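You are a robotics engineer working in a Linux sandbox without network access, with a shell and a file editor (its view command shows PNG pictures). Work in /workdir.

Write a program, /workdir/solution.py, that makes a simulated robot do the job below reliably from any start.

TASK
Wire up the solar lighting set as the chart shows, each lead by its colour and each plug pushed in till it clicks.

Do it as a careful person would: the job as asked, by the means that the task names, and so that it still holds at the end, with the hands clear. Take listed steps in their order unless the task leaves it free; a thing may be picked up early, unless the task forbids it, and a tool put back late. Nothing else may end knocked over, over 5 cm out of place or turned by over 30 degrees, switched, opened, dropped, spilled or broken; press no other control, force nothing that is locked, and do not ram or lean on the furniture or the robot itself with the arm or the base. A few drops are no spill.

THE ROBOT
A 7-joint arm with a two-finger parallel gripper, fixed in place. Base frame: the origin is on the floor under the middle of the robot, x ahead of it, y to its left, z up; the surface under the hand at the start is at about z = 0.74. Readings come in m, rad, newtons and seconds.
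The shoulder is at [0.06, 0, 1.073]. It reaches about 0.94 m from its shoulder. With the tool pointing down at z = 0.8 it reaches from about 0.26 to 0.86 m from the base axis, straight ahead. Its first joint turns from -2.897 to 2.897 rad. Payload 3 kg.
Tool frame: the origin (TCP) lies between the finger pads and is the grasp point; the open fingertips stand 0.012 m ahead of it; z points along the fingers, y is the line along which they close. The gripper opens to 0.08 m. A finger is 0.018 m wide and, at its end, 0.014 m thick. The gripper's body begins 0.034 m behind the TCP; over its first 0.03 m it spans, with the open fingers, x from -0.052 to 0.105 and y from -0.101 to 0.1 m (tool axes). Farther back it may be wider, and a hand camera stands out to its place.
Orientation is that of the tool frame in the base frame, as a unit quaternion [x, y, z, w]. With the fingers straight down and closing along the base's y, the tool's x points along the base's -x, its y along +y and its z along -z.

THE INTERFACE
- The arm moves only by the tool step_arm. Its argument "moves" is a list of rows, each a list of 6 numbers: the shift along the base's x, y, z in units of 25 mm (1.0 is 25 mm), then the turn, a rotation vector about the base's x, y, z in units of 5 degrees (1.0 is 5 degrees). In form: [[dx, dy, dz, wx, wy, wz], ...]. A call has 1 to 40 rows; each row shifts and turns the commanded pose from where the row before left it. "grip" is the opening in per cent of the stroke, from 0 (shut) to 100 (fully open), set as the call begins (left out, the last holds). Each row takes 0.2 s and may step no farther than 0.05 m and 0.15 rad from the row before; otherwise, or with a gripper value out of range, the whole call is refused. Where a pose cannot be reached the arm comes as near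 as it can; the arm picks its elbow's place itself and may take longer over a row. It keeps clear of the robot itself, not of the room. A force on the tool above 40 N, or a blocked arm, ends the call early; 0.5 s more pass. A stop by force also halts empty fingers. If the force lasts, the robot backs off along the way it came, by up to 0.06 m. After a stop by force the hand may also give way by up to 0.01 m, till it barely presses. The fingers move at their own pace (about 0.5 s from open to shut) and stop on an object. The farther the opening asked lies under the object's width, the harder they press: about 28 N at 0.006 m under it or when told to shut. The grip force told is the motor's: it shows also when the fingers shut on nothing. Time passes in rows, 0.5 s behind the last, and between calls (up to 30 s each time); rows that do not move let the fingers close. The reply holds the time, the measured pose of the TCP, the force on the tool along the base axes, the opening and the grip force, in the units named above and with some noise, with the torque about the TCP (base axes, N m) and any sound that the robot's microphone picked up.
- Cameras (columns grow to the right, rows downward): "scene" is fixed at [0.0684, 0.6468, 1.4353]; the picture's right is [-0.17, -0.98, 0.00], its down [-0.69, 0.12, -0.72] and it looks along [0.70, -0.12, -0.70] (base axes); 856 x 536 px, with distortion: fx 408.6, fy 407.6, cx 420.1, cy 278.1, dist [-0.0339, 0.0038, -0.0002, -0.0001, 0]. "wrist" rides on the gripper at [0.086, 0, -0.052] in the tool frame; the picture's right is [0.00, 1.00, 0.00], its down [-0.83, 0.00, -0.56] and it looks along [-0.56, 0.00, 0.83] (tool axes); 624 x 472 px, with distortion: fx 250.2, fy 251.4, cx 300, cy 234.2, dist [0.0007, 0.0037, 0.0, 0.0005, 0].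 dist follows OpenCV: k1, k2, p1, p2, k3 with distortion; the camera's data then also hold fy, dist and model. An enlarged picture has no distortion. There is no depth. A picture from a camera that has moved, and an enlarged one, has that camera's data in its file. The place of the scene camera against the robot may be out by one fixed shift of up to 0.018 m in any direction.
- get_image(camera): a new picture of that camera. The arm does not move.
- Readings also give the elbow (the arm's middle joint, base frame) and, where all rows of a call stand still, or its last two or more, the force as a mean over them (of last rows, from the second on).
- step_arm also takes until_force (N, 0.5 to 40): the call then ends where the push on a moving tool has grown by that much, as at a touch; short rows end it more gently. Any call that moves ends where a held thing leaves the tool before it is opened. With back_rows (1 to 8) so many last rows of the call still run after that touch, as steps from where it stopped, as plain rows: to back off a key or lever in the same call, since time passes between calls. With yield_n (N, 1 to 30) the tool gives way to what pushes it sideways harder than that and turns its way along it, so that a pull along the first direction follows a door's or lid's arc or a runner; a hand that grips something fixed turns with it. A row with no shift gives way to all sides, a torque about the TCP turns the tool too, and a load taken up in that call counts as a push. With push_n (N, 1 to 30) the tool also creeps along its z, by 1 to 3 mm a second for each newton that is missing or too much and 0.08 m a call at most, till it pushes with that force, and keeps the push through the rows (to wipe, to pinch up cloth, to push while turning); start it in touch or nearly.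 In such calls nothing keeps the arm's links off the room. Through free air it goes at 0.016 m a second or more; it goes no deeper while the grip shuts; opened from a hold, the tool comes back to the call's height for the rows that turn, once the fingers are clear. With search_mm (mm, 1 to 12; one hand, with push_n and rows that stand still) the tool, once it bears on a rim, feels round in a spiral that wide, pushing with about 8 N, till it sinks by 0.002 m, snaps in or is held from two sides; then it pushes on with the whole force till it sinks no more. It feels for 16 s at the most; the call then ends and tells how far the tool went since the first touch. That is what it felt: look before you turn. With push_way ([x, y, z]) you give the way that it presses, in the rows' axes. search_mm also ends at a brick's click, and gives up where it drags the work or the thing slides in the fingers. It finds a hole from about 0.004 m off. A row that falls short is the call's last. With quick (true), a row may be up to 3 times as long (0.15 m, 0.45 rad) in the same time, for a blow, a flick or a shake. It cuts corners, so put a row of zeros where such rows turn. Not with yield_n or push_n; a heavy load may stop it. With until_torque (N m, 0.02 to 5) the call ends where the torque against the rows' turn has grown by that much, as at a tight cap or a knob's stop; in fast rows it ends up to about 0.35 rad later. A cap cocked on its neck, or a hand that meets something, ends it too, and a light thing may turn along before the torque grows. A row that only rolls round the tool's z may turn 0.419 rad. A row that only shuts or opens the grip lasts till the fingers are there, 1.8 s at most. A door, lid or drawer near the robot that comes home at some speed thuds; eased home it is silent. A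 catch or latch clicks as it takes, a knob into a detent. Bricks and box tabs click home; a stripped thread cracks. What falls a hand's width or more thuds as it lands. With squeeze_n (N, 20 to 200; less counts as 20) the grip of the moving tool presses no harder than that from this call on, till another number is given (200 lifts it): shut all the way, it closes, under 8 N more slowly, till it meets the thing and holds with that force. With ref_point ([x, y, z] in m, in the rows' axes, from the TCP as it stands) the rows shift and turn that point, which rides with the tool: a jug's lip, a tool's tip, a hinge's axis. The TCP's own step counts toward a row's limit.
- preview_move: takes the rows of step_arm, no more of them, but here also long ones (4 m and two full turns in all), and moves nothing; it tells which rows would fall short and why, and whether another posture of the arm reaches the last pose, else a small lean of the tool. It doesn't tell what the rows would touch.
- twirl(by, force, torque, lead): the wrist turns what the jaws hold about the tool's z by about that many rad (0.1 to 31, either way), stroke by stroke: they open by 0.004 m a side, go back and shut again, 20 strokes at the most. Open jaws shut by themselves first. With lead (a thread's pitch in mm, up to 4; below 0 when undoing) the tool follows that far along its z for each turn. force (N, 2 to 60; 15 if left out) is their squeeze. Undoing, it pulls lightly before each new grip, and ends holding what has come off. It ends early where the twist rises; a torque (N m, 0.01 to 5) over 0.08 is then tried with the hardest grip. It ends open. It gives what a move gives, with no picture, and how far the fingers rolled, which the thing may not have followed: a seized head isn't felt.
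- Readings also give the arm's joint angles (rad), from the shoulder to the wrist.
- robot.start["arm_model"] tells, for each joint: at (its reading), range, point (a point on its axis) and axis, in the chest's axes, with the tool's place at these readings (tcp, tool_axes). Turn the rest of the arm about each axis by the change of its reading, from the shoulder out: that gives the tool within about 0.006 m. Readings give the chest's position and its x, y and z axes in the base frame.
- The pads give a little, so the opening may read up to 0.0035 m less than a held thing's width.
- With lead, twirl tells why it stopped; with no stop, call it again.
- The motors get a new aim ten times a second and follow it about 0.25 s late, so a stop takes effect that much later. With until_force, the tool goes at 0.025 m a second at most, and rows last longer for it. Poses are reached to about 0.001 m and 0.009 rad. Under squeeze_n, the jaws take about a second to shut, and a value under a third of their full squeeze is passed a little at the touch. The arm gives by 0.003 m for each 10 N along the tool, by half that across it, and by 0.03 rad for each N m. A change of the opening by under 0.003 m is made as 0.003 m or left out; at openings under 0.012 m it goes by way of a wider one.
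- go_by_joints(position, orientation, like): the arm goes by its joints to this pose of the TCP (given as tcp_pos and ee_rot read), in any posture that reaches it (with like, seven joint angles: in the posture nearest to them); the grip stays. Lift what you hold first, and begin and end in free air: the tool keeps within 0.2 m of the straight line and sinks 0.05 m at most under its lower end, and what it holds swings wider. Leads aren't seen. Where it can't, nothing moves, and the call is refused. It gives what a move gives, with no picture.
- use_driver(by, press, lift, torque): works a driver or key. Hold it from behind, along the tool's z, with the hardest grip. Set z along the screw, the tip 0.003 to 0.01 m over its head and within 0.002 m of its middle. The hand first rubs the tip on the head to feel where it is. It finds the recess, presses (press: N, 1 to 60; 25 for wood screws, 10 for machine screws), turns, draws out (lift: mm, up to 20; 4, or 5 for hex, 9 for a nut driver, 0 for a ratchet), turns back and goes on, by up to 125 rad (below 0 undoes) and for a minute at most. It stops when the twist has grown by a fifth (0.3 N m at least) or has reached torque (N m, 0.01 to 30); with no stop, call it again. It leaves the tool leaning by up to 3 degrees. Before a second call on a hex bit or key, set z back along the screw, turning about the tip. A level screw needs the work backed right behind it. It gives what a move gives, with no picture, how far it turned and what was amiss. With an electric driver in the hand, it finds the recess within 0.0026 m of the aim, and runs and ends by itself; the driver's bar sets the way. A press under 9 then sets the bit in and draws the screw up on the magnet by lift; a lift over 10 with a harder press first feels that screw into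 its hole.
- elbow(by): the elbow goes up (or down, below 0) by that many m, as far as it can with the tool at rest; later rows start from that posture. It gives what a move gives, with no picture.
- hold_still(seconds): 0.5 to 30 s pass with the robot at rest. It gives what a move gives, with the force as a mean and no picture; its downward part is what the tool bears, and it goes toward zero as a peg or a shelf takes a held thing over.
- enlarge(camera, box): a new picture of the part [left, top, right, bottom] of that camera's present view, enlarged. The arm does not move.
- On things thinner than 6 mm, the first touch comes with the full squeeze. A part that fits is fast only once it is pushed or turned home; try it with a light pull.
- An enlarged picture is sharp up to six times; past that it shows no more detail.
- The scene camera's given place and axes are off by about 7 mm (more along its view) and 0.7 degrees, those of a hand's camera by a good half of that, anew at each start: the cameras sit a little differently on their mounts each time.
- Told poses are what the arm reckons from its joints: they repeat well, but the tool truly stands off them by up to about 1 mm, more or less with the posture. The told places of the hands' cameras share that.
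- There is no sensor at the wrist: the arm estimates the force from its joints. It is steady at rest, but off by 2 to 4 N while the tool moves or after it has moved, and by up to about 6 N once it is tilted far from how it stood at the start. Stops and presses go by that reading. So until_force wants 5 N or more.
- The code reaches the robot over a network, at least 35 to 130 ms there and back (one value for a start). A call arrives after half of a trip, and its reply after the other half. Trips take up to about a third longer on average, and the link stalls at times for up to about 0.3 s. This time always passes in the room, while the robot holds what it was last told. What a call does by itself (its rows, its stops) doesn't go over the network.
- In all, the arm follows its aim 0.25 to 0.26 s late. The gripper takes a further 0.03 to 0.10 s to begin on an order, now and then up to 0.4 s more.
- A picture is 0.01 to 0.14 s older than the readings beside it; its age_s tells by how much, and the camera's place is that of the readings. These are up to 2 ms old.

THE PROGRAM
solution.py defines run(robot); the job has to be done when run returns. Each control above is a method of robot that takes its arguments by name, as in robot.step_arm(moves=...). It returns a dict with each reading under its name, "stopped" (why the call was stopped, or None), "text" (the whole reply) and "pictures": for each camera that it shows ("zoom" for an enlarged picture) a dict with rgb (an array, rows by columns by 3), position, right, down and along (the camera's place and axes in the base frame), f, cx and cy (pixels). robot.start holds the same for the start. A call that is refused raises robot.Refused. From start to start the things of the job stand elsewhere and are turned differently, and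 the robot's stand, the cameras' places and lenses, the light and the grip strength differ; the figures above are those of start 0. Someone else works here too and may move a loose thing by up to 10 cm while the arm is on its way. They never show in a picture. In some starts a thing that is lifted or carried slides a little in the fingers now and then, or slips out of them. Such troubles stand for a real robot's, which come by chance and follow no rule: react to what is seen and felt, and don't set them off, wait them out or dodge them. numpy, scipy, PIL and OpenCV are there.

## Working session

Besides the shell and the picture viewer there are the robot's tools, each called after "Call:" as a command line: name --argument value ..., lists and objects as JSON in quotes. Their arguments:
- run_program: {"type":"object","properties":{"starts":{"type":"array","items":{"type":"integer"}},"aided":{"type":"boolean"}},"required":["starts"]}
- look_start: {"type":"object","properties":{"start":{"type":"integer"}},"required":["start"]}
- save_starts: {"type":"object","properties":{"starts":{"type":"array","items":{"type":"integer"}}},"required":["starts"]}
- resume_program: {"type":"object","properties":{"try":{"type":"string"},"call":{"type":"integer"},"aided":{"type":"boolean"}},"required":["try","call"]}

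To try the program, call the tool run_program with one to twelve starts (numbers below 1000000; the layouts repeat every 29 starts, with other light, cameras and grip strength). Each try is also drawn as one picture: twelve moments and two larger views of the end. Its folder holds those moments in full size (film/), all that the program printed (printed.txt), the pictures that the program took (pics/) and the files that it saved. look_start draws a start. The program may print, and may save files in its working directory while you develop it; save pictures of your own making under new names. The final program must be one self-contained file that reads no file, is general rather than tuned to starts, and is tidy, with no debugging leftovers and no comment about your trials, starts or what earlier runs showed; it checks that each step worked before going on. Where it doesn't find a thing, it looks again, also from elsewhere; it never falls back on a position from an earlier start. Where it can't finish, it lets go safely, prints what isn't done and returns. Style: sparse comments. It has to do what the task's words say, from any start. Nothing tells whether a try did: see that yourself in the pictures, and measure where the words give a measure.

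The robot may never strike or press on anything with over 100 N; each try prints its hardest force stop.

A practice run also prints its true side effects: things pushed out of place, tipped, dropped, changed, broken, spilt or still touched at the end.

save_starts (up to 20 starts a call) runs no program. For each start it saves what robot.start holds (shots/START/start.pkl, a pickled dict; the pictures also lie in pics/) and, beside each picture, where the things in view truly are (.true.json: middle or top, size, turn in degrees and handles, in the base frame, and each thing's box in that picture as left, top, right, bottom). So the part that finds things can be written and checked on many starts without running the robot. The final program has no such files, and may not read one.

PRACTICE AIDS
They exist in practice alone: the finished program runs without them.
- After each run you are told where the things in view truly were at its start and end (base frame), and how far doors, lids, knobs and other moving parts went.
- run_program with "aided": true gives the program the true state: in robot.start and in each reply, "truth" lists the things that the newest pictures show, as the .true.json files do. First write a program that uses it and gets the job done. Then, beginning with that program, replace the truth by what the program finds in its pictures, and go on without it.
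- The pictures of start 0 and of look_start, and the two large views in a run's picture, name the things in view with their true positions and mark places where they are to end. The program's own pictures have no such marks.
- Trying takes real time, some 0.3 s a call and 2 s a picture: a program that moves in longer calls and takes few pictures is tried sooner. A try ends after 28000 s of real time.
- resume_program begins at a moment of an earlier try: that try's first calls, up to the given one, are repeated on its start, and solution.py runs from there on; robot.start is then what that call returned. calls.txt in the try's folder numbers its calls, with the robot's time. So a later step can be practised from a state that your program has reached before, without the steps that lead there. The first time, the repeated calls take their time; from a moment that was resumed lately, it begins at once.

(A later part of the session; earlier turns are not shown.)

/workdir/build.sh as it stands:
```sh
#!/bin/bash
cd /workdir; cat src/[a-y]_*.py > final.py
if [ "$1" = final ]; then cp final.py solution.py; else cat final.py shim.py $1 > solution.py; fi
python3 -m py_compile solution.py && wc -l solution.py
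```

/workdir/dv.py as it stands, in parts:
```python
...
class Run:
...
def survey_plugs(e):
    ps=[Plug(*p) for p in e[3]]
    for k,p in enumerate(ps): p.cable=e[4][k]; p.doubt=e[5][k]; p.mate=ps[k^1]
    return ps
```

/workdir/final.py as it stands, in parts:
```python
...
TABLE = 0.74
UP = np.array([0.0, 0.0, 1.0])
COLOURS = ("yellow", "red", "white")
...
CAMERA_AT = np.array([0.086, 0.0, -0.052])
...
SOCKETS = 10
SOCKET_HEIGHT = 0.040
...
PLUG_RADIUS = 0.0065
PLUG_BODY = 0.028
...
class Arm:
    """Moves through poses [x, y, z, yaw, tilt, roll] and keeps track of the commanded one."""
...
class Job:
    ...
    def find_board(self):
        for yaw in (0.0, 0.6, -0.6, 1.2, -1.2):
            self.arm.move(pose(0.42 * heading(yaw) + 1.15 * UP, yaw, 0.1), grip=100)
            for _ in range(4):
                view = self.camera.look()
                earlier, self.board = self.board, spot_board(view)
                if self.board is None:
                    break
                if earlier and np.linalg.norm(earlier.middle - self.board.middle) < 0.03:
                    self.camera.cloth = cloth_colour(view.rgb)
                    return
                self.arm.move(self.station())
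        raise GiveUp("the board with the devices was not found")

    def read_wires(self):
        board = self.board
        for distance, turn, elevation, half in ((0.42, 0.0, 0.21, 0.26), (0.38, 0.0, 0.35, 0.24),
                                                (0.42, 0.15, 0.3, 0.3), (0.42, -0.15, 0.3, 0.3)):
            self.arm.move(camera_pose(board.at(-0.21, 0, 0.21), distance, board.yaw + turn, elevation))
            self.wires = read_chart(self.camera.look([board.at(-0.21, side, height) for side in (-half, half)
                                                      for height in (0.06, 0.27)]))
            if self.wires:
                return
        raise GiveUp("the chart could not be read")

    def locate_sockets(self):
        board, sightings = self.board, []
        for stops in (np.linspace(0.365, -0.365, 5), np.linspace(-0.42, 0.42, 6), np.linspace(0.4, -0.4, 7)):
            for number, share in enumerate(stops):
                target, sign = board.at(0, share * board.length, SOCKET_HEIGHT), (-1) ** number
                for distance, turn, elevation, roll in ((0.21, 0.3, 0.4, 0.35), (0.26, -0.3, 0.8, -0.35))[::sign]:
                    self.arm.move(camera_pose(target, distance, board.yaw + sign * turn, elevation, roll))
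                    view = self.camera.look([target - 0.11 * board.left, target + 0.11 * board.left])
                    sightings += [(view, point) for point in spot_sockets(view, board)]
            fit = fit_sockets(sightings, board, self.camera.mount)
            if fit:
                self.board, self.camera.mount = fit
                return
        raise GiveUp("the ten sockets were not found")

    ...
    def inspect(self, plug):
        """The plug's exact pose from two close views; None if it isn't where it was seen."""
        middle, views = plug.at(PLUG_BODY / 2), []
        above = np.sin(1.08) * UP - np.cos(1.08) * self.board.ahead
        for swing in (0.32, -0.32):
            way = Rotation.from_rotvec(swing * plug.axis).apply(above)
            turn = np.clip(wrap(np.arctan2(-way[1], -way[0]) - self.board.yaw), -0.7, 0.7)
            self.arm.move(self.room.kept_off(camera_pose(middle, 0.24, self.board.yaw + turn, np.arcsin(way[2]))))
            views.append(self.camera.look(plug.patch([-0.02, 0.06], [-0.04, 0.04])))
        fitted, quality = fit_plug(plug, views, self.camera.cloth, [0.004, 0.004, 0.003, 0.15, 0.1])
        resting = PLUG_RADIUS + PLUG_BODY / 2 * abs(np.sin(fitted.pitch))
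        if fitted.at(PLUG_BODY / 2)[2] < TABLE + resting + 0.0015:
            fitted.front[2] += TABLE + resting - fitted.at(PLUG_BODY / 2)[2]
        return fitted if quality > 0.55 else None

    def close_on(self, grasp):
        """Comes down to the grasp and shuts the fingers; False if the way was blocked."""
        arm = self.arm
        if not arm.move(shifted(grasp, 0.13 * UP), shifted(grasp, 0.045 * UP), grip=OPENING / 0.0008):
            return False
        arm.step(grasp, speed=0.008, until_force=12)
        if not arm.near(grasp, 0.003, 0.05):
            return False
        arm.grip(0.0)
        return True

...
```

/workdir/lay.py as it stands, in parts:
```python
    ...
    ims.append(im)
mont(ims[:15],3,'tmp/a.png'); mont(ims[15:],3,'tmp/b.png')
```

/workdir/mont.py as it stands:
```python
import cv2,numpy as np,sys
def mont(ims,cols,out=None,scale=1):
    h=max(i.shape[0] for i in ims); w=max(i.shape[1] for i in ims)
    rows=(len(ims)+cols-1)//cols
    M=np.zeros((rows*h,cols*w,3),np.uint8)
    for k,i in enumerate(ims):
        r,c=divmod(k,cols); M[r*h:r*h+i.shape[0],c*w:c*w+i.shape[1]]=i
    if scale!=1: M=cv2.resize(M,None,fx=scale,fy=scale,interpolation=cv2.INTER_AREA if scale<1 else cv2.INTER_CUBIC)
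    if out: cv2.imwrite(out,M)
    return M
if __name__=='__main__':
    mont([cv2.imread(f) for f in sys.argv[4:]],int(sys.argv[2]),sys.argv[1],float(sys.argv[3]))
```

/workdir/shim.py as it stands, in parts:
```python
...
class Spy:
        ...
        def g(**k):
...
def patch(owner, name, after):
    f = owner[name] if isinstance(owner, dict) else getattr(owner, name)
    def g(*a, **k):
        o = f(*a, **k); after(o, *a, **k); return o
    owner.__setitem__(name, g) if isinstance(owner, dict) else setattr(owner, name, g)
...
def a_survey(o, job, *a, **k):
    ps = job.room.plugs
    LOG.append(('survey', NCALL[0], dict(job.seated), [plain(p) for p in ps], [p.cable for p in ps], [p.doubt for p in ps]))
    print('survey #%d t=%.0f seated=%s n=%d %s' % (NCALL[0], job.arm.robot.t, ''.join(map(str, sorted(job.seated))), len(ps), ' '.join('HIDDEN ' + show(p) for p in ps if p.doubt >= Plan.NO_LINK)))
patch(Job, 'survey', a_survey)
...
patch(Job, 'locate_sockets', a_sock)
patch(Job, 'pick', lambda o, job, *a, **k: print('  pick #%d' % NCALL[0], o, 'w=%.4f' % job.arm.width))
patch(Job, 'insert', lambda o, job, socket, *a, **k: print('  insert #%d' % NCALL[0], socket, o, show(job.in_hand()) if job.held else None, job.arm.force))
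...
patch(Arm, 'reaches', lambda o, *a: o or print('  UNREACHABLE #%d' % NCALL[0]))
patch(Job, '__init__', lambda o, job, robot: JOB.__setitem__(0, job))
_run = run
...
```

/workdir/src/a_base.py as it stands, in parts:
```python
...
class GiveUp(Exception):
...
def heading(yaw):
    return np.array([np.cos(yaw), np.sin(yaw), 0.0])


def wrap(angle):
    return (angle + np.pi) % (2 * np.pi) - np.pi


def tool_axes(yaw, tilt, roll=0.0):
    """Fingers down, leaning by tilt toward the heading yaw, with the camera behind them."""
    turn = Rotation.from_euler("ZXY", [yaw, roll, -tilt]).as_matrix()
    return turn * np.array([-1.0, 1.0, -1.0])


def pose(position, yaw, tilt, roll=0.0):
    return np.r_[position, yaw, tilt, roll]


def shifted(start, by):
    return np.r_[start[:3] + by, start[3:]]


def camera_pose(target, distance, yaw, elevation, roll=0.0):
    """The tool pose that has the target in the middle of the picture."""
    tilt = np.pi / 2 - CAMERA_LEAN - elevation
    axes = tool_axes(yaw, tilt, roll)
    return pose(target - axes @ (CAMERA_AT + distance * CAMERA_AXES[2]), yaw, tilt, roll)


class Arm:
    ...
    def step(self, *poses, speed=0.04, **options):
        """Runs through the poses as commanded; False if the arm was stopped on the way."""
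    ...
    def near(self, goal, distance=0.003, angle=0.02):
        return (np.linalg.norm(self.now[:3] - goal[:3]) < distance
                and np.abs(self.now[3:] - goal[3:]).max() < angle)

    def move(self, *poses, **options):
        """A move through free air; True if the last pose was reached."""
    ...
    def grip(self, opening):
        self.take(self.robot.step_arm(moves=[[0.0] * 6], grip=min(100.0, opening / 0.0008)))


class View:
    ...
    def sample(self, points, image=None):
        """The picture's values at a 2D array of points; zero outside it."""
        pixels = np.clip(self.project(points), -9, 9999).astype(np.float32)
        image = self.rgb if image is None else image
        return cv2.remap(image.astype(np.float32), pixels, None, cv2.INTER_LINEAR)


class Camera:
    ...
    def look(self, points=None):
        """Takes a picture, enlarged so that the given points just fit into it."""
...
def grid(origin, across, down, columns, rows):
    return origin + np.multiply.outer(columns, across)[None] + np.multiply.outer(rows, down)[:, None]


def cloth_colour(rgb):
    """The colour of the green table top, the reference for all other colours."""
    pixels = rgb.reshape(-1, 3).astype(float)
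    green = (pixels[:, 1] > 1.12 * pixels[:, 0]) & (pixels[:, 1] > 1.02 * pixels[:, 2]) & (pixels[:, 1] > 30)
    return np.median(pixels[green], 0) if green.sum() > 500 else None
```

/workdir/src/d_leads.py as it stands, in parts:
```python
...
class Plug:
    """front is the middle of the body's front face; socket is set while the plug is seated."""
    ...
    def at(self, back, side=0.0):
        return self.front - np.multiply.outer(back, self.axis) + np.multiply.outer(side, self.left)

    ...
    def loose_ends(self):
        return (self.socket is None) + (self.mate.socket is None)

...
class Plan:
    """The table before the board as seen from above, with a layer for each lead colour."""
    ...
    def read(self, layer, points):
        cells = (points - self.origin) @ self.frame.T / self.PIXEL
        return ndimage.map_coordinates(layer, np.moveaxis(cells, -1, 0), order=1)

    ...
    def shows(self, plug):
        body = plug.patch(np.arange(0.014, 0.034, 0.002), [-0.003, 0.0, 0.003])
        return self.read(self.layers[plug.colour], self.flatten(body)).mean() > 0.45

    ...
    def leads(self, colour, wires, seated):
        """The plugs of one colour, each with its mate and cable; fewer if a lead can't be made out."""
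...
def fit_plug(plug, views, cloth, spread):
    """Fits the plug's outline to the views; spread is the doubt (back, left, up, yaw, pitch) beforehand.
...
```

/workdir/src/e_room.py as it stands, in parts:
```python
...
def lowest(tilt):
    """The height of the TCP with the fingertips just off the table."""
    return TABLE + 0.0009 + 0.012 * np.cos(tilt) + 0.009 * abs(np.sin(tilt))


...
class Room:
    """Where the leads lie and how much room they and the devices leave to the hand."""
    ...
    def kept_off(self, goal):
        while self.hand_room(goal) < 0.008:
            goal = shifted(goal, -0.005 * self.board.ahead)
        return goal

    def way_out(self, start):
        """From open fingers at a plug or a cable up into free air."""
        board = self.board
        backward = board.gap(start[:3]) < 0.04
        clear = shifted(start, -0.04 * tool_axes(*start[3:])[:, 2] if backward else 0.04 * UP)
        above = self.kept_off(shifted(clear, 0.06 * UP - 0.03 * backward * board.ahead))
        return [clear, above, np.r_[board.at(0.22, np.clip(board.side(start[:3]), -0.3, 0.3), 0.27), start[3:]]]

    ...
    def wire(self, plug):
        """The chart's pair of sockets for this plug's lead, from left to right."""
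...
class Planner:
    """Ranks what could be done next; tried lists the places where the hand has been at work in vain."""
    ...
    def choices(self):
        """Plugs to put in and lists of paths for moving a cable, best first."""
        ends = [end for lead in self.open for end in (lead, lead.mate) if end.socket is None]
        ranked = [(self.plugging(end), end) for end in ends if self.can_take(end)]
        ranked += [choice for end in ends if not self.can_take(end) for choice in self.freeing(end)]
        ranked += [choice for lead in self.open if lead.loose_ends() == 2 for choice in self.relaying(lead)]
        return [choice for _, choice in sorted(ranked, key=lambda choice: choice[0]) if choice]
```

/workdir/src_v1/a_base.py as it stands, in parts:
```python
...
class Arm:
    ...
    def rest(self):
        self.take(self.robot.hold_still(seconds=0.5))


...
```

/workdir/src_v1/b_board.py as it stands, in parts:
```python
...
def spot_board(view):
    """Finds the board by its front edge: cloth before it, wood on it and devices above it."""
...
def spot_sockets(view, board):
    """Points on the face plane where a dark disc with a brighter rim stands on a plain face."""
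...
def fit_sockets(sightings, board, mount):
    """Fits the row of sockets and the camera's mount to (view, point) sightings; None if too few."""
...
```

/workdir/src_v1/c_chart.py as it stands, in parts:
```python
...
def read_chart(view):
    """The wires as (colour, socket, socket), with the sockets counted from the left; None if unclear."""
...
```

View /workdir/tmp/a.png

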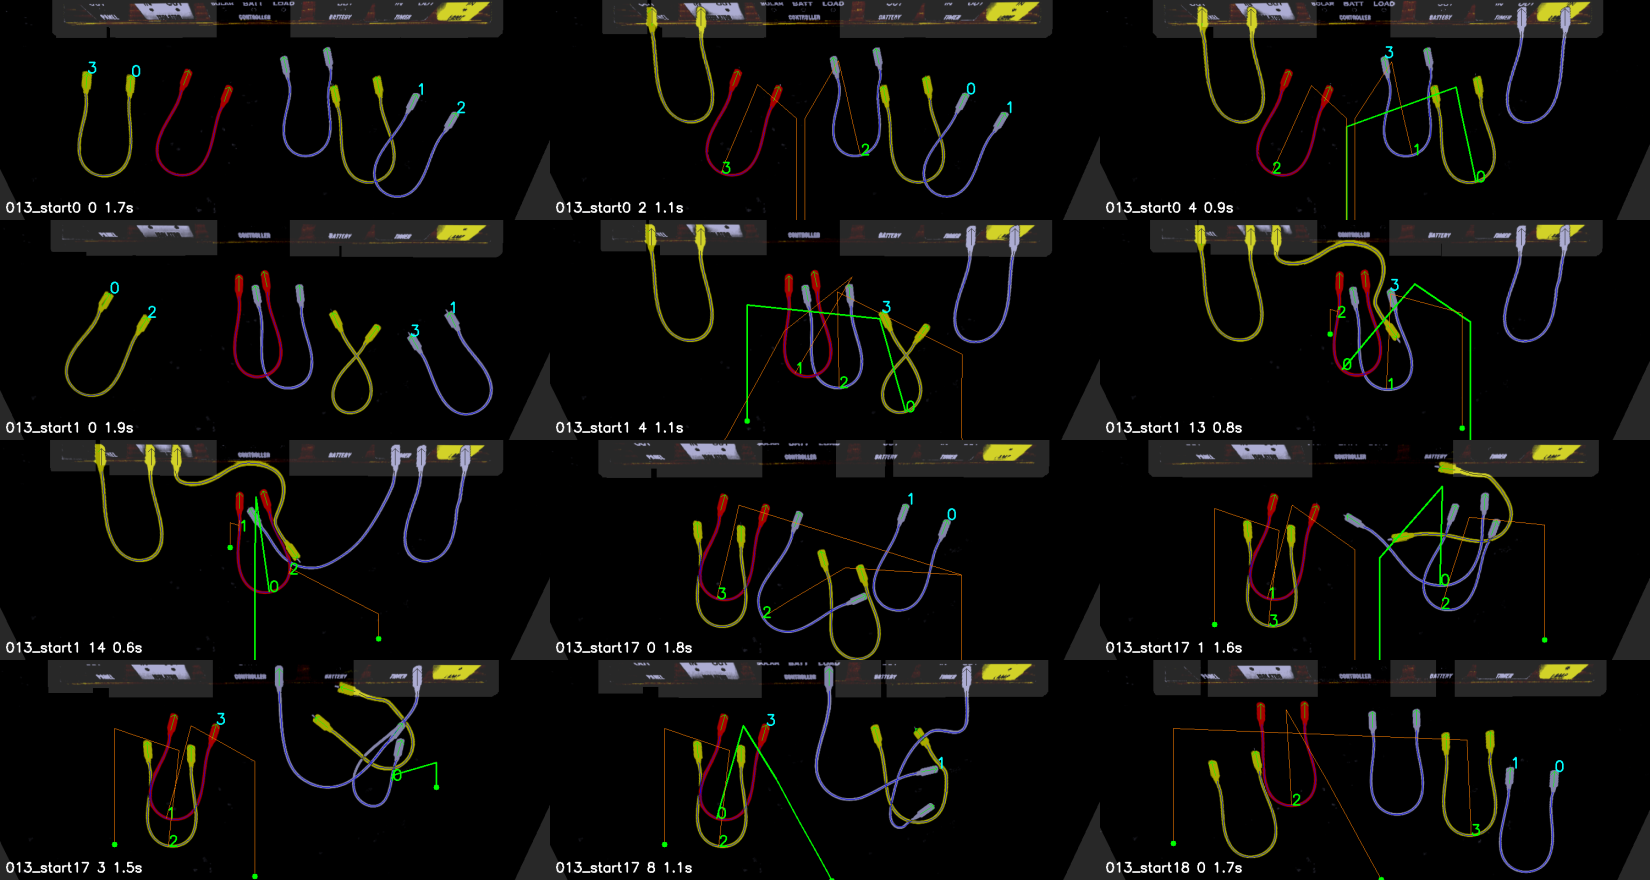

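```bash
cd /workdir && cat > src/f_job.py <<'E'


class Hold:
    """How a plug sits in the fingers."""

    def __init__(self, plug, grasp):
        self.front = tool_axes(*grasp[3:]).T @ (plug.front - grasp[:3]) * [1, 0, 1]
        self.tilt = max(grasp[4] - plug.pitch, np.radians(30))

    def before(self, board, socket, gap):
        """The pose that has the plug in line with the socket, its body that far from the face."""
        place = board.sockets[socket] - gap * board.ahead
        return pose(place - tool_axes(board.yaw, self.tilt) @ self.front, board.yaw, self.tilt)


class Job:
    CARRY_HEIGHT = TABLE + 0.075

    def __init__(self, robot):
        self.arm = Arm(robot)
        self.camera = Camera(self.arm)
        self.board, self.wires, self.room = None, None, None
        self.seated, self.suspect, self.felt, self.tried = {}, set(), [], []

    def station(self, gap=0.30, side=0.0):
        tilt = np.radians(-12)
        return pose(self.board.at(gap, side, 0.45) - tool_axes(self.board.yaw, tilt) @ CAMERA_AT, self.board.yaw, tilt)

    def go_to_station(self, goal, elbow=1):
        if not self.arm.near(goal) and not self.arm.hindrance(goal):
            self.arm.move(goal, grip=100)
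        return self.arm.swing(goal, elbow)

    def reachable(self, paths):
        """The first of the paths that the arm can follow, if need be from another posture."""
        for elbow in (None, 1, -1, 0):
            if elbow is None or self.go_to_station(self.station(), elbow):
                too_far = True
                for path in paths:
                    hindrance = self.arm.hindrance(*path)
                    if not hindrance:
                        return path
                    too_far &= "stretched" in hindrance
                if too_far:
                    break
        return None

    def look_from(self, goal, points):
        """A picture of the points from that pose, or from as near to it as the arm comes."""
        if not self.arm.move(goal) and "stretched" not in self.arm.reply["text"] and self.reachable([[goal]]):
            self.arm.move(goal)
        return self.camera.look(points)

    def find_board(self):
        for yaw in (0.0, 0.6, -0.6, 1.2, -1.2):
            self.arm.move(pose(0.42 * heading(yaw) + 1.15 * UP, yaw, 0.1), grip=100)
            for _ in range(4):
                view = self.camera.look()
                earlier, self.board = self.board, spot_board(view)
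                if self.board is None:
                    break
                if earlier and np.linalg.norm(earlier.middle - self.board.middle) < 0.03:
                    self.camera.cloth = cloth_colour(view.rgb)
                    return
                self.go_to_station(self.station())
        raise GiveUp("the board with the devices was not found")

    def read_wires(self):
        board = self.board
        for distance, turn, elevation, half in ((0.42, 0.0, 0.21, 0.26), (0.38, 0.0, 0.35, 0.24),
                                                (0.42, 0.15, 0.3, 0.3), (0.42, -0.15, 0.3, 0.3)):
            goal = camera_pose(board.at(-0.21, 0, 0.21), distance, board.yaw + turn, elevation)
            corners = [board.at(-0.21, side, height) for side in (-half, half) for height in (0.06, 0.27)]
            self.wires = read_chart(self.look_from(goal, corners))
            if self.wires:
                return
        raise GiveUp("the chart could not be read")

    def locate_sockets(self):
        board, sightings = self.board, []
        for stops in (np.linspace(0.365, -0.365, 5), np.linspace(-0.42, 0.42, 6), np.linspace(0.4, -0.4, 7)):
            for number, share in enumerate(stops):
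                target, sign = board.at(0, share * board.length, SOCKET_HEIGHT), (-1) ** number
                for distance, turn, elevation, roll in ((0.21, 0.3, 0.4, 0.35), (0.26, -0.3, 0.8, -0.35))[::sign]:
                    goal = camera_pose(target, distance, board.yaw + sign * turn, elevation, roll)
                    view = self.look_from(goal, [target - 0.11 * board.left, target + 0.11 * board.left])
                    sightings += [(view, point) for point in spot_sockets(view, board)]
            fit = fit_sockets(sightings, board, self.camera.mount)
            if fit:
                self.board, self.camera.mount = fit
                return
        raise GiveUp("the ten sockets were not found")

    def home(self, socket):
        return Plug(self.seated[socket], self.board.sockets[socket], self.board.yaw, socket=socket)

    def survey(self):
        """Makes out all leads, looking from elsewhere if one is unclear, and notes plugs that may have come out."""
        board, best, shown = self.board, None, set()
        for gap, side in ((0.30, 0.0), (0.30, 0.15), (0.30, -0.15), (0.36, 0.0)):
            if not self.go_to_station(self.station(gap, side)):
                continue
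            if self.arm.width < 0.07:
                self.arm.grip(0.08)
            plan = Plan([self.camera.look([board.at(near, edge) for near in (-0.04, gap + 0.16)
                                           for edge in (-0.02 * sign, 0.56 * sign)]) for sign in (-1, 1)],
                        board, self.camera.cloth)
            shown |= {socket for socket in self.seated if plan.shows(self.home(socket))}
            plugs = []
            for colour in COLOURS:
                plugs += plan.leads(colour, [wire[1:] for wire in self.wires if wire[0] == colour],
                                    [self.home(socket) for socket in self.seated if self.seated[socket] == colour])
            merit = sum(1.0 if plug.doubt < Plan.NO_LINK else 0.5 for plug in plugs)
            if best is None or merit > best[0]:
                best = merit, plugs, plan
            if merit == SOCKETS:
                break
        if best is None:
            raise GiveUp("the arm could not get to where it sees the table")
        if "pop" in self.arm.sounds:
            self.suspect, self.felt, self.arm.sounds = set(self.seated), [], ""
        self.suspect |= {socket for socket in self.seated if socket not in shown and self.felt.count(socket) < 2}
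        self.room = Room(board, self.wires, self.seated, best[1])
        return Planner(self.room, best[2], self.tried)

    def inspect(self, plug):
        """The plug's exact pose from two close views; None if it isn't where it was seen."""
        middle, views = plug.at(PLUG_BODY / 2), []
        above = np.sin(1.08) * UP - np.cos(1.08) * self.board.ahead
        for swing in (0.32, -0.32):
            way = Rotation.from_rotvec(swing * plug.axis).apply(above)
            turn = np.clip(wrap(np.arctan2(-way[1], -way[0]) - self.board.yaw), -0.7, 0.7)
            goal = self.room.kept_off(camera_pose(middle, 0.24, self.board.yaw + turn, np.arcsin(way[2])))
            views.append(self.look_from(goal, plug.patch([-0.02, 0.06], [-0.04, 0.04])))
        fitted, quality = fit_plug(plug, views, self.camera.cloth, [0.004, 0.004, 0.003, 0.15, 0.1])
        above_table = fitted.at(PLUG_BODY / 2)[2] - TABLE - PLUG_RADIUS - PLUG_BODY / 2 * abs(np.sin(fitted.pitch))
        if above_table < 0.003:
            fitted.front[2] -= above_table
        return fitted if quality > 0.55 else None

    def close_on(self, grasp, opening):
        """Comes down to the grasp and shuts the fingers; False if the way was blocked."""
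        arm = self.arm
        if not arm.move(shifted(grasp, 0.13 * UP), shifted(grasp, 0.04 * UP), grip=opening / 0.0008):
            return False
        arm.step(*[shifted(grasp, height * UP) for height in (0.006, 0.004, 0.0025, 0.001, 0.0)], speed=0.008, until_force=12)
        if not arm.near(grasp, 0.003, 0.05):
            return False
        arm.grip(0.0)
        return True

    def holds_plug(self):
        return 0.0095 < self.arm.width < 0.0135

    def let_go(self, opening):
        self.arm.grip(opening)
        self.arm.move(*self.room.way_out(self.arm.aim))

    def carry_path(self, grasp, hold, socket):
        start, end = grasp.copy(), hold.before(self.board, socket, 0.045)
        start[2] = end[2] = self.CARRY_HEIGHT
        return ([self.room.kept_off(start + share * (end - start)) for share in np.linspace(0, 1, 7)]
                + [hold.before(self.board, socket, 0.022)])

    def push(self, goal):
        """Pushes the held plug toward the pose, then takes the force off; True if it clicked."""
        arm, clicks = self.arm, self.arm.sounds.count("snap")
        arm.step(goal, speed=0.003, until_force=22)
        arm.step(shifted(arm.aim, (arm.tcp - arm.aim[:3]) @ self.board.ahead * self.board.ahead))
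        return arm.sounds.count("snap") > clicks

    def insert(self, hold, socket):
        """Tries the socket's middle first, then feels round it."""
        for side, rise in ((0, 0), (0, 0.0025), (0, -0.0025), (0.002, 0), (-0.002, 0), (0, 0.005)):
            before, home = (shifted(hold.before(self.board, socket, gap), side * self.board.left + rise * UP)
                            for gap in (0.014, -0.007))
            if not (self.holds_plug() and self.arm.move(before, speed=0.005)):
                break
            if self.push(home):
                return True
            self.arm.step(before, speed=0.005)
        return False

    def put_down(self):
        arm = self.arm
        spot = self.room.kept_off(shifted(arm.aim, -max(0.0, 0.09 - self.board.gap(arm.tcp)) * self.board.ahead))
        low = np.r_[spot[:2], lowest(spot[4]) + 0.006, spot[3:]]
        arm.step(spot, self.room.kept_off(low), speed=0.015, until_force=12)

    def plug_in(self, plug):
        """False if the arm can't get at the plug."""
        arm, room, socket = self.arm, self.room, self.room.socket(plug)
        self.tried.append(plug.front)
        seen = self.inspect(plug)
        if seen is None:
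            return True
        grasp = room.grasp(seen)
        hold = Hold(seen, grasp)
        home = hold.before(self.board, socket, -0.004)
        if not self.reachable([[shifted(grasp, 0.13 * UP), grasp, *self.carry_path(grasp, hold, socket), home, *room.way_out(home)]]):
            self.tried.append(plug.front)
            return False
        if self.close_on(grasp, PLUG_OPENING) and self.holds_plug():
            hold = Hold(seen, arm.now)
            if arm.move(*self.carry_path(grasp, hold, socket), speed=0.02) and self.insert(hold, socket):
                self.seated[socket] = plug.colour
                self.tried.pop()
            elif self.holds_plug():
                self.put_down()
        self.let_go(PLUG_OPENING + 0.004)
        return True

    def press_home(self, socket):
        """Feels whether a plug is still in its socket, and pushes it in again."""
        arm, plug = self.arm, self.home(socket)
        grasp = self.room.grasp(plug)
        clear, above, _ = self.room.way_out(grasp)
        self.felt.append(socket)
        if not self.reachable([[shifted(above, 0.06 * UP), above, clear, grasp, *self.room.way_out(grasp)]]):
            return
        if arm.move(shifted(above, 0.06 * UP), above, clear, grip=(PLUG_OPENING + 0.004) / 0.0008):
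            if arm.step(grasp, speed=0.008, until_force=12):
                arm.grip(0.0)
                if self.holds_plug():
                    self.push(shifted(grasp, 0.012 * self.board.ahead))
                else:
                    del self.seated[socket]
        self.let_go(PLUG_OPENING + 0.004)

    def move_cable(self, paths):
        """Takes a cable at the start of one of the paths and lays it down at its end; False if none is in reach."""
        arm = self.arm
        path = self.reachable([[shifted(path[0], 0.13 * UP), *path, *self.room.way_out(path[-1])] for path in paths])
        if path is None:
            return False
        grasp, *rest = path[1:-3]
        self.tried += [grasp[:3], rest[-1][:3]]
        if self.close_on(grasp, CABLE_OPENING) and 0.0012 < arm.width < 0.0055:
            top = len(rest) // 2
            if not arm.step(*rest[:top], speed=0.02, until_force=10):
                arm.step(shifted(grasp, 0.008 * UP), speed=0.02)
            elif arm.width > 0.0012:
                arm.step(*rest[top:], speed=0.02)
        self.let_go(CABLE_OPENING)
        return True

    def wire_up(self):
        for _ in range(50):
            planner = self.survey()
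            if self.suspect:
                while self.suspect:
                    self.press_home(self.suspect.pop())
            elif len(self.seated) == SOCKETS:
                return
            elif not any(self.plug_in(choice) if isinstance(choice, Plug) else self.move_cable(choice)
                         for choice in planner.choices()):
                raise GiveUp("no remaining plug could be found and taken")
        raise GiveUp("too many attempts failed")

    def unfinished(self):
        if not self.wires:
            return "no lead is plugged in"
        return "; ".join(f"the {colour} lead from socket {first + 1} to socket {second + 1} is not fully plugged in"
                         for colour, first, second in self.wires if not {first, second} <= set(self.seated) - self.suspect)


def run(robot):
    job = Job(robot)
    try:
        job.find_board()
        job.read_wires()
        job.locate_sockets()
        job.wire_up()
    except (GiveUp, robot.Refused) as reason:
        if job.room and job.arm.tcp[2] < TABLE + 0.2:
            if job.arm.width < 0.0135:
                job.put_down()
            job.let_go(PLUG_OPENING + 0.004)
        print(f"Not done, as {reason}: {job.unfinished()}.")
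    else:
        print("All five leads are wired as the chart shows.")
E
python3 - <<'E'
s=open('/workdir/shim.py').read()
a=s.index("patch(Job, 'pick'"); b=s.index("patch(Job, '__init__'")
s=s[:a]+'''def ps(job, g): return 'g%.0f s%.0f z%.0f y%.0f' % (job.board.gap(g[:3]) * 1e3, job.board.side(g[:3]) * 1e3, (g[2] - TABLE) * 1e3, np.degrees(g[3] - job.board.yaw))
patch(Job, 'insert', lambda o, job, hold, socket: print('  insert #%d' % NCALL[0], socket, o, 'w=%.4f' % job.arm.width, 'tilt %.1f' % np.degrees(hold.tilt)))
patch(Job, 'close_on', lambda o, job, g, w: print('  %s #%d %s w=%.4f' % ('grasp' if o else 'BLOCKED', NCALL[0], ps(job, g), job.arm.width), '' if o else job.arm.now - g))
patch(Job, 'put_down', lambda o, job: print('  PUT DOWN #%d' % NCALL[0]))
patch(Job, 'press_home', lambda o, job, s: print('  PRESS #%d' % NCALL[0], s, s in job.seated))
patch(Job, 'move_cable', lambda o, job, paths: print('  cable #%d' % NCALL[0], o, ps(job, paths[0][0]), '->', ps(job, paths[0][-1]), 'top %.0f' % ((paths[0][4][2] - TABLE) * 1e3)))
_lg = Job.let_go
def let_go(job, opening):
    if job.arm.width < 0.0012: print('  EMPTY at let_go #%d' % NCALL[0], ps(job, job.arm.now))
    _lg(job, opening)
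Job.let_go = let_go
patch(Arm, 'hindrance', lambda o, *a: o and print('  hindrance #%d' % NCALL[0], o[o.find('('):][:60]))
patch(Arm, 'swing', lambda o, arm, g, e: (o and e == 1) or print('  swing #%d' % NCALL[0], e, o))
'''+s[b:]
s=s.replace("job.arm.robot.t, ''.join","job.arm.robot.t, ''.join").replace("[p.doubt for p in ps]))","[p.doubt for p in ps], list(job.tried)))")
open('/workdir/shim.py','w').write(s)
E
cat > lg.sh <<'E'
#!/bin/bash
# compact log; second argument: only the unusual lines
grep -v '^ *$' runs/$1/printed.txt | sed -e 's/stopped in row [0-9]*: the force on the tool changed by as much as was aske/TOUCH/' -e 's/step_arm //' -e 's/stopped=None //' -e 's/heard=None //' -e 's/  fit \(#[0-9]*\) [A-Z]\[[^]]*\] ->/ fit \1/' | grep -v -e 'heard=snap' | if [ -n "$2" ]; then grep -v -e '^ fit.*q=\(0.[789]\|1\)' -e 'insert.*True' -e ' grasp .*w=0.0\(11\|03\|02\)' -e '^survey.*n=10 $' -e '^board' -e '^All five'; else cat; fi | cut -c1-150
E
./build.sh
```

```text
1378 solution.py
```

Call:
run_program --starts '[0,27,4]' --aided true

```text
start 0: the program ran to its end; ended at 537 s after 281 calls; force stops 0; side effects: none; picture: runs/016_start0/film.png
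truly, at the start (base frame, m): yellow lead middle [0.515, -0.214, 0.743]; yellow plug middle [0.61, -0.155, 0.746], turned -78.0 degrees; yellow plug middle [0.626, -0.233, 0.746], turned -79.0 degrees; yellow lead middle [0.526, 0.265, 0.743]; yellow plug middle [0.634, 0.297, 0.746], turned -95.0 degrees; yellow plug middle [0.628, 0.217, 0.746], turned -95.0 degrees; red lead middle [0.526, 0.118, 0.743]; red plug middle [0.639, 0.117, 0.746], turned -112.0 degrees; red plug middle [0.609, 0.042, 0.746], turned -112.0 degrees; white lead middle [0.486, -0.28, 0.745]; white plug middle [0.596, -0.295, 0.747], turned -118.0 degrees; white plug middle [0.562, -0.366, 0.746], turned -121.0 degrees; white lead middle [0.565, -0.107, 0.743]; white plug middle [0.662, -0.064, 0.746], turned -79.0 degrees; white plug middle [0.678, -0.142, 0.746], turned -79.0 degrees
truly, at the end (base frame, m): yellow lead middle [0.622, 0.079, 0.76]; yellow plug middle [0.726, 0.118, 0.78], turned -90.0 degrees; yellow plug middle [0.726, 0.04, 0.78], turned -90.0 degrees; yellow lead middle [0.623, 0.202, 0.76]; yellow plug middle [0.726, 0.245, 0.78], turned -90.0 degrees; yellow plug middle [0.726, 0.162, 0.78], turned -91.0 degrees; red lead middle [0.625, -0.084, 0.758]; red plug middle [0.725, -0.01, 0.779], turned -90.0 degrees; red plug middle [0.726, -0.16, 0.78], turned -90.0 degrees; white lead middle [0.623, -0.327, 0.76]; white plug middle [0.726, -0.292, 0.78], turned -89.0 degrees; white plug middle [0.726, -0.365, 0.78], turned -89.0 degrees; white lead middle [0.631, -0.145, 0.759]; white plug middle [0.726, -0.06, 0.78], turned -89.0 degrees; white plug middle [0.726, -0.248, 0.78], turned -90.0 degrees
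                                                                                                                                                                                                                                                                                                                                                                                                                                                                                                                                                                                                                                                                                                                                                                                                                                                                                                                                                                                                                                                                                                                                                                                                                                                                                                                                                                                                                                                                                                                                                                                                                                                                                                                                                                                                                                                                                                                                                                                                                                                                                                                                                                                                                                                                                                                                                                                                                                                                                                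                                      
END seated [0, 1, 2, 3, 4, 5, 6, 7, 8, 9] calls 281 real 615

start 27: the program ran to its end; ended at 609 s after 348 calls; force stops 1, the hardest at 40 N; side effects: none; picture: runs/016_start27/film.png
truly, at the start (base frame, m): yellow lead middle [0.505, -0.356, 0.744]; yellow plug middle [0.605, -0.29, 0.746], turned -70.0 degrees; yellow plug middle [0.609, -0.371, 0.747], turned -77.0 degrees; yellow lead middle [0.465, 0.03, 0.743]; yellow plug middle [0.558, 0.094, 0.746], turned -76.0 degrees; yellow plug middle [0.577, 0.017, 0.746], turned -76.0 degrees; red lead middle [0.569, -0.173, 0.743]; red plug middle [0.668, -0.112, 0.746], turned -79.0 degrees; red plug middle [0.676, -0.191, 0.746], turned -79.0 degrees; white lead middle [0.573, -0.422, 0.743]; white plug middle [0.686, -0.426, 0.746], turned -113.0 degrees; white plug middle [0.655, -0.499, 0.746], turned -112.0 degrees; white lead middle [0.584, -0.177, 0.745]; white plug middle [0.695, -0.154, 0.746], turned -99.0 degrees; white plug middle [0.682, -0.231, 0.746], turned -98.0 degrees
truly, at the end (base frame, m): yellow lead middle [0.626, -0.072, 0.755]; yellow plug middle [0.726, -0.032, 0.78], turned -90.0 degrees; yellow plug middle [0.726, -0.11, 0.779], turned -90.0 degrees; yellow lead middle [0.623, 0.053, 0.76]; yellow plug middle [0.726, 0.095, 0.78], turned -90.0 degrees; yellow plug middle [0.726, 0.012, 0.78], turned -90.0 degrees; red lead middle [0.628, -0.235, 0.759]; red plug middle [0.726, -0.16, 0.78], turned -90.0 degrees; red plug middle [0.726, -0.31, 0.779], turned -90.0 degrees; white lead middle [0.623, -0.482, 0.759]; white plug middle [0.725, -0.442, 0.779], turned -90.0 degrees; white plug middle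 [0.726, -0.515, 0.78], turned -90.0 degrees; white lead middle [0.63, -0.299, 0.758]; white plug middle [0.726, -0.21, 0.779], turned -90.0 degrees; white plug middle [0.726, -0.398, 0.78], turned -90.0 degrees
                                                                                                                                                                                                                                                                                                                                                                                                                                                                                                                                                                                                                                                                                                                                                                                                                                                                                                                                                                                                                                                                                                                                                                                                                                                                                                                                                                                                                                                                                                                                                                                                                                                                                                                                                                                                                                                                                                                                                                                                                                                                                                                                                                                                                                                                            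                                                                                                                                                                                                                                                          
END seated [0, 1, 2, 3, 4, 5, 6, 7, 8, 9] calls 348 real 689

start 4: the program ran to its end; ended at 798 s after 399 calls; force stops 1, the hardest at 40 N; side effects: none; picture: runs/016_start4/film.png
truly, at the start (base frame, m): yellow lead middle [0.573, 0.315, 0.743]; yellow plug middle [0.62, 0.417, 0.746], turned -46.0 degrees; yellow plug middle [0.676, 0.36, 0.746], turned -46.0 degrees; yellow lead middle [0.233, 0.647, 0.743]; yellow plug middle [0.286, 0.746, 0.746], turned -49.0 degrees; yellow plug middle [0.338, 0.686, 0.746], turned -49.0 degrees; red lead middle [0.299, 0.566, 0.743]; red plug middle [0.381, 0.643, 0.746], turned -67.0 degrees; red plug middle [0.411, 0.57, 0.746], turned -67.0 degrees; white lead middle [0.699, 0.137, 0.743]; white plug middle [0.708, 0.249, 0.746], turned -25.0 degrees; white plug middle [0.78, 0.215, 0.746], turned -25.0 degrees; white lead middle [0.449, 0.354, 0.743]; white plug middle [0.474, 0.464, 0.746], turned -33.0 degrees; white plug middle [0.541, 0.42, 0.746], turned -33.0 degrees
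truly, at the end (base frame, m): yellow lead middle [0.418, 0.532, 0.76]; yellow plug middle [0.465, 0.632, 0.78], turned -45.0 degrees; yellow plug middle [0.52, 0.577, 0.78], turned -45.0 degrees; yellow lead middle [0.333, 0.618, 0.759]; yellow plug middle [0.375, 0.722, 0.78], turned -45.0 degrees; yellow plug middle [0.434, 0.663, 0.78], turned -45.0 degrees; red lead middle [0.394, 0.255, 0.754]; red plug middle [0.412, 0.313, 0.747], turned -139.0 degrees; red plug middle [0.341, 0.346, 0.747], turned 52.0 degrees; white lead middle [0.71, 0.242, 0.759]; white plug middle [0.755, 0.342, 0.78], turned -46.0 degrees; white plug middle [0.807, 0.29, 0.78], turned -45.0 degrees; white lead middle [0.591, 0.371, 0.759]; white plug middle [0.591, 0.506, 0.78], turned -45.0 degrees; white plug middle [0.724, 0.373, 0.78], turned -45.0 degrees
                                                                                                                                                                                                                                                                                                                                                                                                                                                                                                                                                                                                                                                                                                                                                                                                                                                                                                                                                                                                                                                                                                                                                                                                                                                                                                                                                                                                                                                                                                                                                                                                       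                                                                                                                                                                                                                                                                                                                                                                                                                                                                                                                                                                                                                                                                                                                                                                                                                                                                                                                                     
END seated [0, 1, 2, 3, 5, 7, 8, 9] calls 399 real 951
```

```bash
cd /workdir; for r in 016_start0 016_start27 016_start4; do echo == $r; ./lg.sh $r q; done
```

```text
== 016_start0
  cable #116 True g291 s-183 z13 y-78 -> g385 s50 z17 y-90 top 263
  cable #166 True g276 s189 z13 y66 -> g385 s-55 z17 y90 top 263
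  cable #178 True g390 s63 z13 y73 -> g291 s125 z17 y90 top 274
  cable #190 True g296 s115 z13 y-76 -> g280 s125 z17 y-90 top 263
  cable #239 True g390 s-68 z13 y-75 -> g367 s-40 z17 y-90 top 275
END seated [0, 1, 2, 3, 4, 5, 6, 7, 8, 9] calls 281 real 615
== 016_start27
   #26 F=[0.1, -0.2, -1.8] w=0.0800 REACH
   #62 stopped=TOUCH F=[-1.8, -1.2, -0.7] w=0.0115 
   #66 stopped=TOUCH F=[-1.7, -1.0, -2.8] w=0.0115 
   #70 stopped=TOUCH F=[4.6, 2.7, -3.3] w=0.0115 
   #74 stopped=TOUCH F=[-2.1, 1.3, -1.6] w=0.0115 
   #78 stopped=TOUCH F=[0.6, -0.8, -2.1] w=0.0115 
   #82 stopped=TOUCH F=[-1.9, -0.6, -2.5] w=0.0115 
  insert #84 0 False w=0.0115 tilt 31.7
  PUT DOWN #85
  cable #119 True g299 s-169 z13 y-87 -> g310 s140 z17 y-90 top 263
   #165 stopped=stopped in row 1: the force on the tool passed its limit at 40 N (the  F=[-1.8, 0.0, -2.7] w=0.0105 
  grasp #165 g309 s152 z13 y71 w=0.0105 
  cable #167 True g309 s152 z13 y71 -> g337 s140 z17 y90 top 275
  cable #181 True g317 s130 z13 y-80 -> g349 s140 z17 y-90 top 272
  cable #213 True g90 s-34 z13 y-2 -> g138 s-190 z17 y0 top 83
  cable #243 True g235 s16 z13 y-88 -> g339 s20 z17 y-90 top 261
  cable #291 True g351 s150 z13 y84 -> g294 s125 z17 y90 top 261
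  grasp #305 g159 s102 z16 y23 w=0.0120 
  cable #323 True g169 s170 z13 y21 -> g138 s170 z17 y-0 top 83
  grasp #335 g112 s173 z16 y3 w=0.0120 
END seated [0, 1, 2, 3, 4, 5, 6, 7, 8, 9] calls 348 real 689
== 016_start4
  cable #81 True g238 s263 z13 y66 -> g415 s95 z17 y90 top 263
  cable #133 True g227 s-134 z13 y85 -> g270 s203 z17 y61 top 261
  EMPTY at let_go #220 g254 s98 z264 y-89
  cable #222 True g429 s96 z13 y-89 -> g340 s5 z17 y-90 top 263
survey #240 t=424 seated=01235789 n=10 HIDDEN R[g-41.3 s374.4 z6.5 y87.5 p0.0]
   #243 stopped=TOUCH F=[1.0, -0.8, 3.4] w=0.0159 
  BLOCKED #243 g149 s125 z13 y-134 w=0.0159 [ 0.0013 -0.0002  0.0164  0.0006  0.0014 -0.0014]
  cable #245 True g149 s125 z13 y-134 -> g174 s-115 z17 y-0 top 83
   #247 heard=thud F=[0.1, -1.5, -0.2] w=0.0796 
  cable #259 True g156 s132 z13 y-86 -> g334 s-10 z17 y90 top 287
  cable #273 True g299 s50 z13 y24 -> g325 s20 z17 y90 top 263
  cable #285 True g325 s4 z13 y-82 -> g351 s-25 z17 y-90 top 274
   #292 stopped=TOUCH F=[-1.1, -2.3, 4.9] w=0.0153 
  cable #297 True g368 s-9 z13 y74 -> g360 s-10 z17 y90 top 268
   #314 stopped=TOUCH F=[0.9, -1.2, 1.9] w=0.0161 
  BLOCKED #314 g363 s3 z13 y74 w=0.0161 [ 0.0005 -0.0009  0.0038 -0.0029  0.0038 -0.0024]
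  cable #316 True g363 s3 z13 y74 -> g343 s20 z17 y90 top 280
  cable #328 True g327 s-54 z13 y-17 -> g370 s-40 z17 y-90 top 263
   #336 stopped=stopped in row 1: the force on the tool passed its limit at 40 N (the  F=[0.2, -1.9, -0.6] w=0.0034 
  cable #340 True g353 s10 z13 y31 -> g376 s-25 z17 y90 top 269
   #357 stopped=TOUCH F=[-1.1, -2.5, 3.0] w=0.0156 
  BLOCKED #357 g391 s-50 z13 y-43 w=0.0156 [ 0.0003  0.0006  0.0036 -0.0045 -0.0019  0.006 ]
  cable #359 True g391 s-50 z13 y-43 -> g315 s20 z17 y-90 top 268
  cable #381 True g386 s-62 z13 y-43 -> g373 s-55 z17 y-90 top 266
survey #399 t=797 seated=01235789 n=8 
Not done, as no remaining plug could be found and taken: the red lead from socket 5 to socket 7 is not fully plugged in.
END seated [0, 1, 2, 3, 5, 7, 8, 9] calls 399 real 951
```

```bash
cd /workdir && cat > sv.py <<'E'
# sv.py run a b : survey plans between calls (real colours)
import sys
from dv import *
ims=[]
args=sys.argv[1:]
while args:
    R=Run(args[0]); a,b=int(args[1]),int(args[2]); args=args[3:]
    for e in R.surveys:
        if a<=e[1]<=b:
            B=R.board; vs=[R.view(e[1]-1),R.view(e[1])]; S=.0016
            pts=grid(B.at(-.03,.46,.0065),-B.left,-B.ahead,np.arange(0,.92,S),np.arange(0,.5,S))
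            im=np.maximum(*[cv2.GaussianBlur(v.sample(pts),(0,0),.5) for v in vs]); im=np.ascontiguousarray((im*100/R.cloth[1]).clip(0,255).astype(np.uint8)[...,::-1])
            eye=vs[0].place
            def px(p):
                p=eye+(p-eye)*((TABLE+.0065-eye[2])/(p-eye)[...,2])[...,None]
                return np.round(np.stack([(.46-B.side(p))/S,(B.gap(p)+.03)/S],-1)).astype(np.int32)
            for p in survey_plugs(e):
                if p.loose_ends():
                    cv2.arrowedLine(im,tuple(px(p.at(.028))),tuple(px(p.front)),(255,0,0),1,tipLength=.3); cv2.polylines(im,[px(p.cable)],False,(255,0,0),1)
            cv2.putText(im,'%s #%d'%(R.dir[5:],e[1]),(5,305),0,.6,(255,255,255),1); ims.append(im)
mont(ims,3 if len(ims)>4 else 2,'tmp/b.png',.9 if len(ims)>4 else 1)
print(len(ims))
E
python3 sv.py 016_start4 205 400
```

```text
12
```

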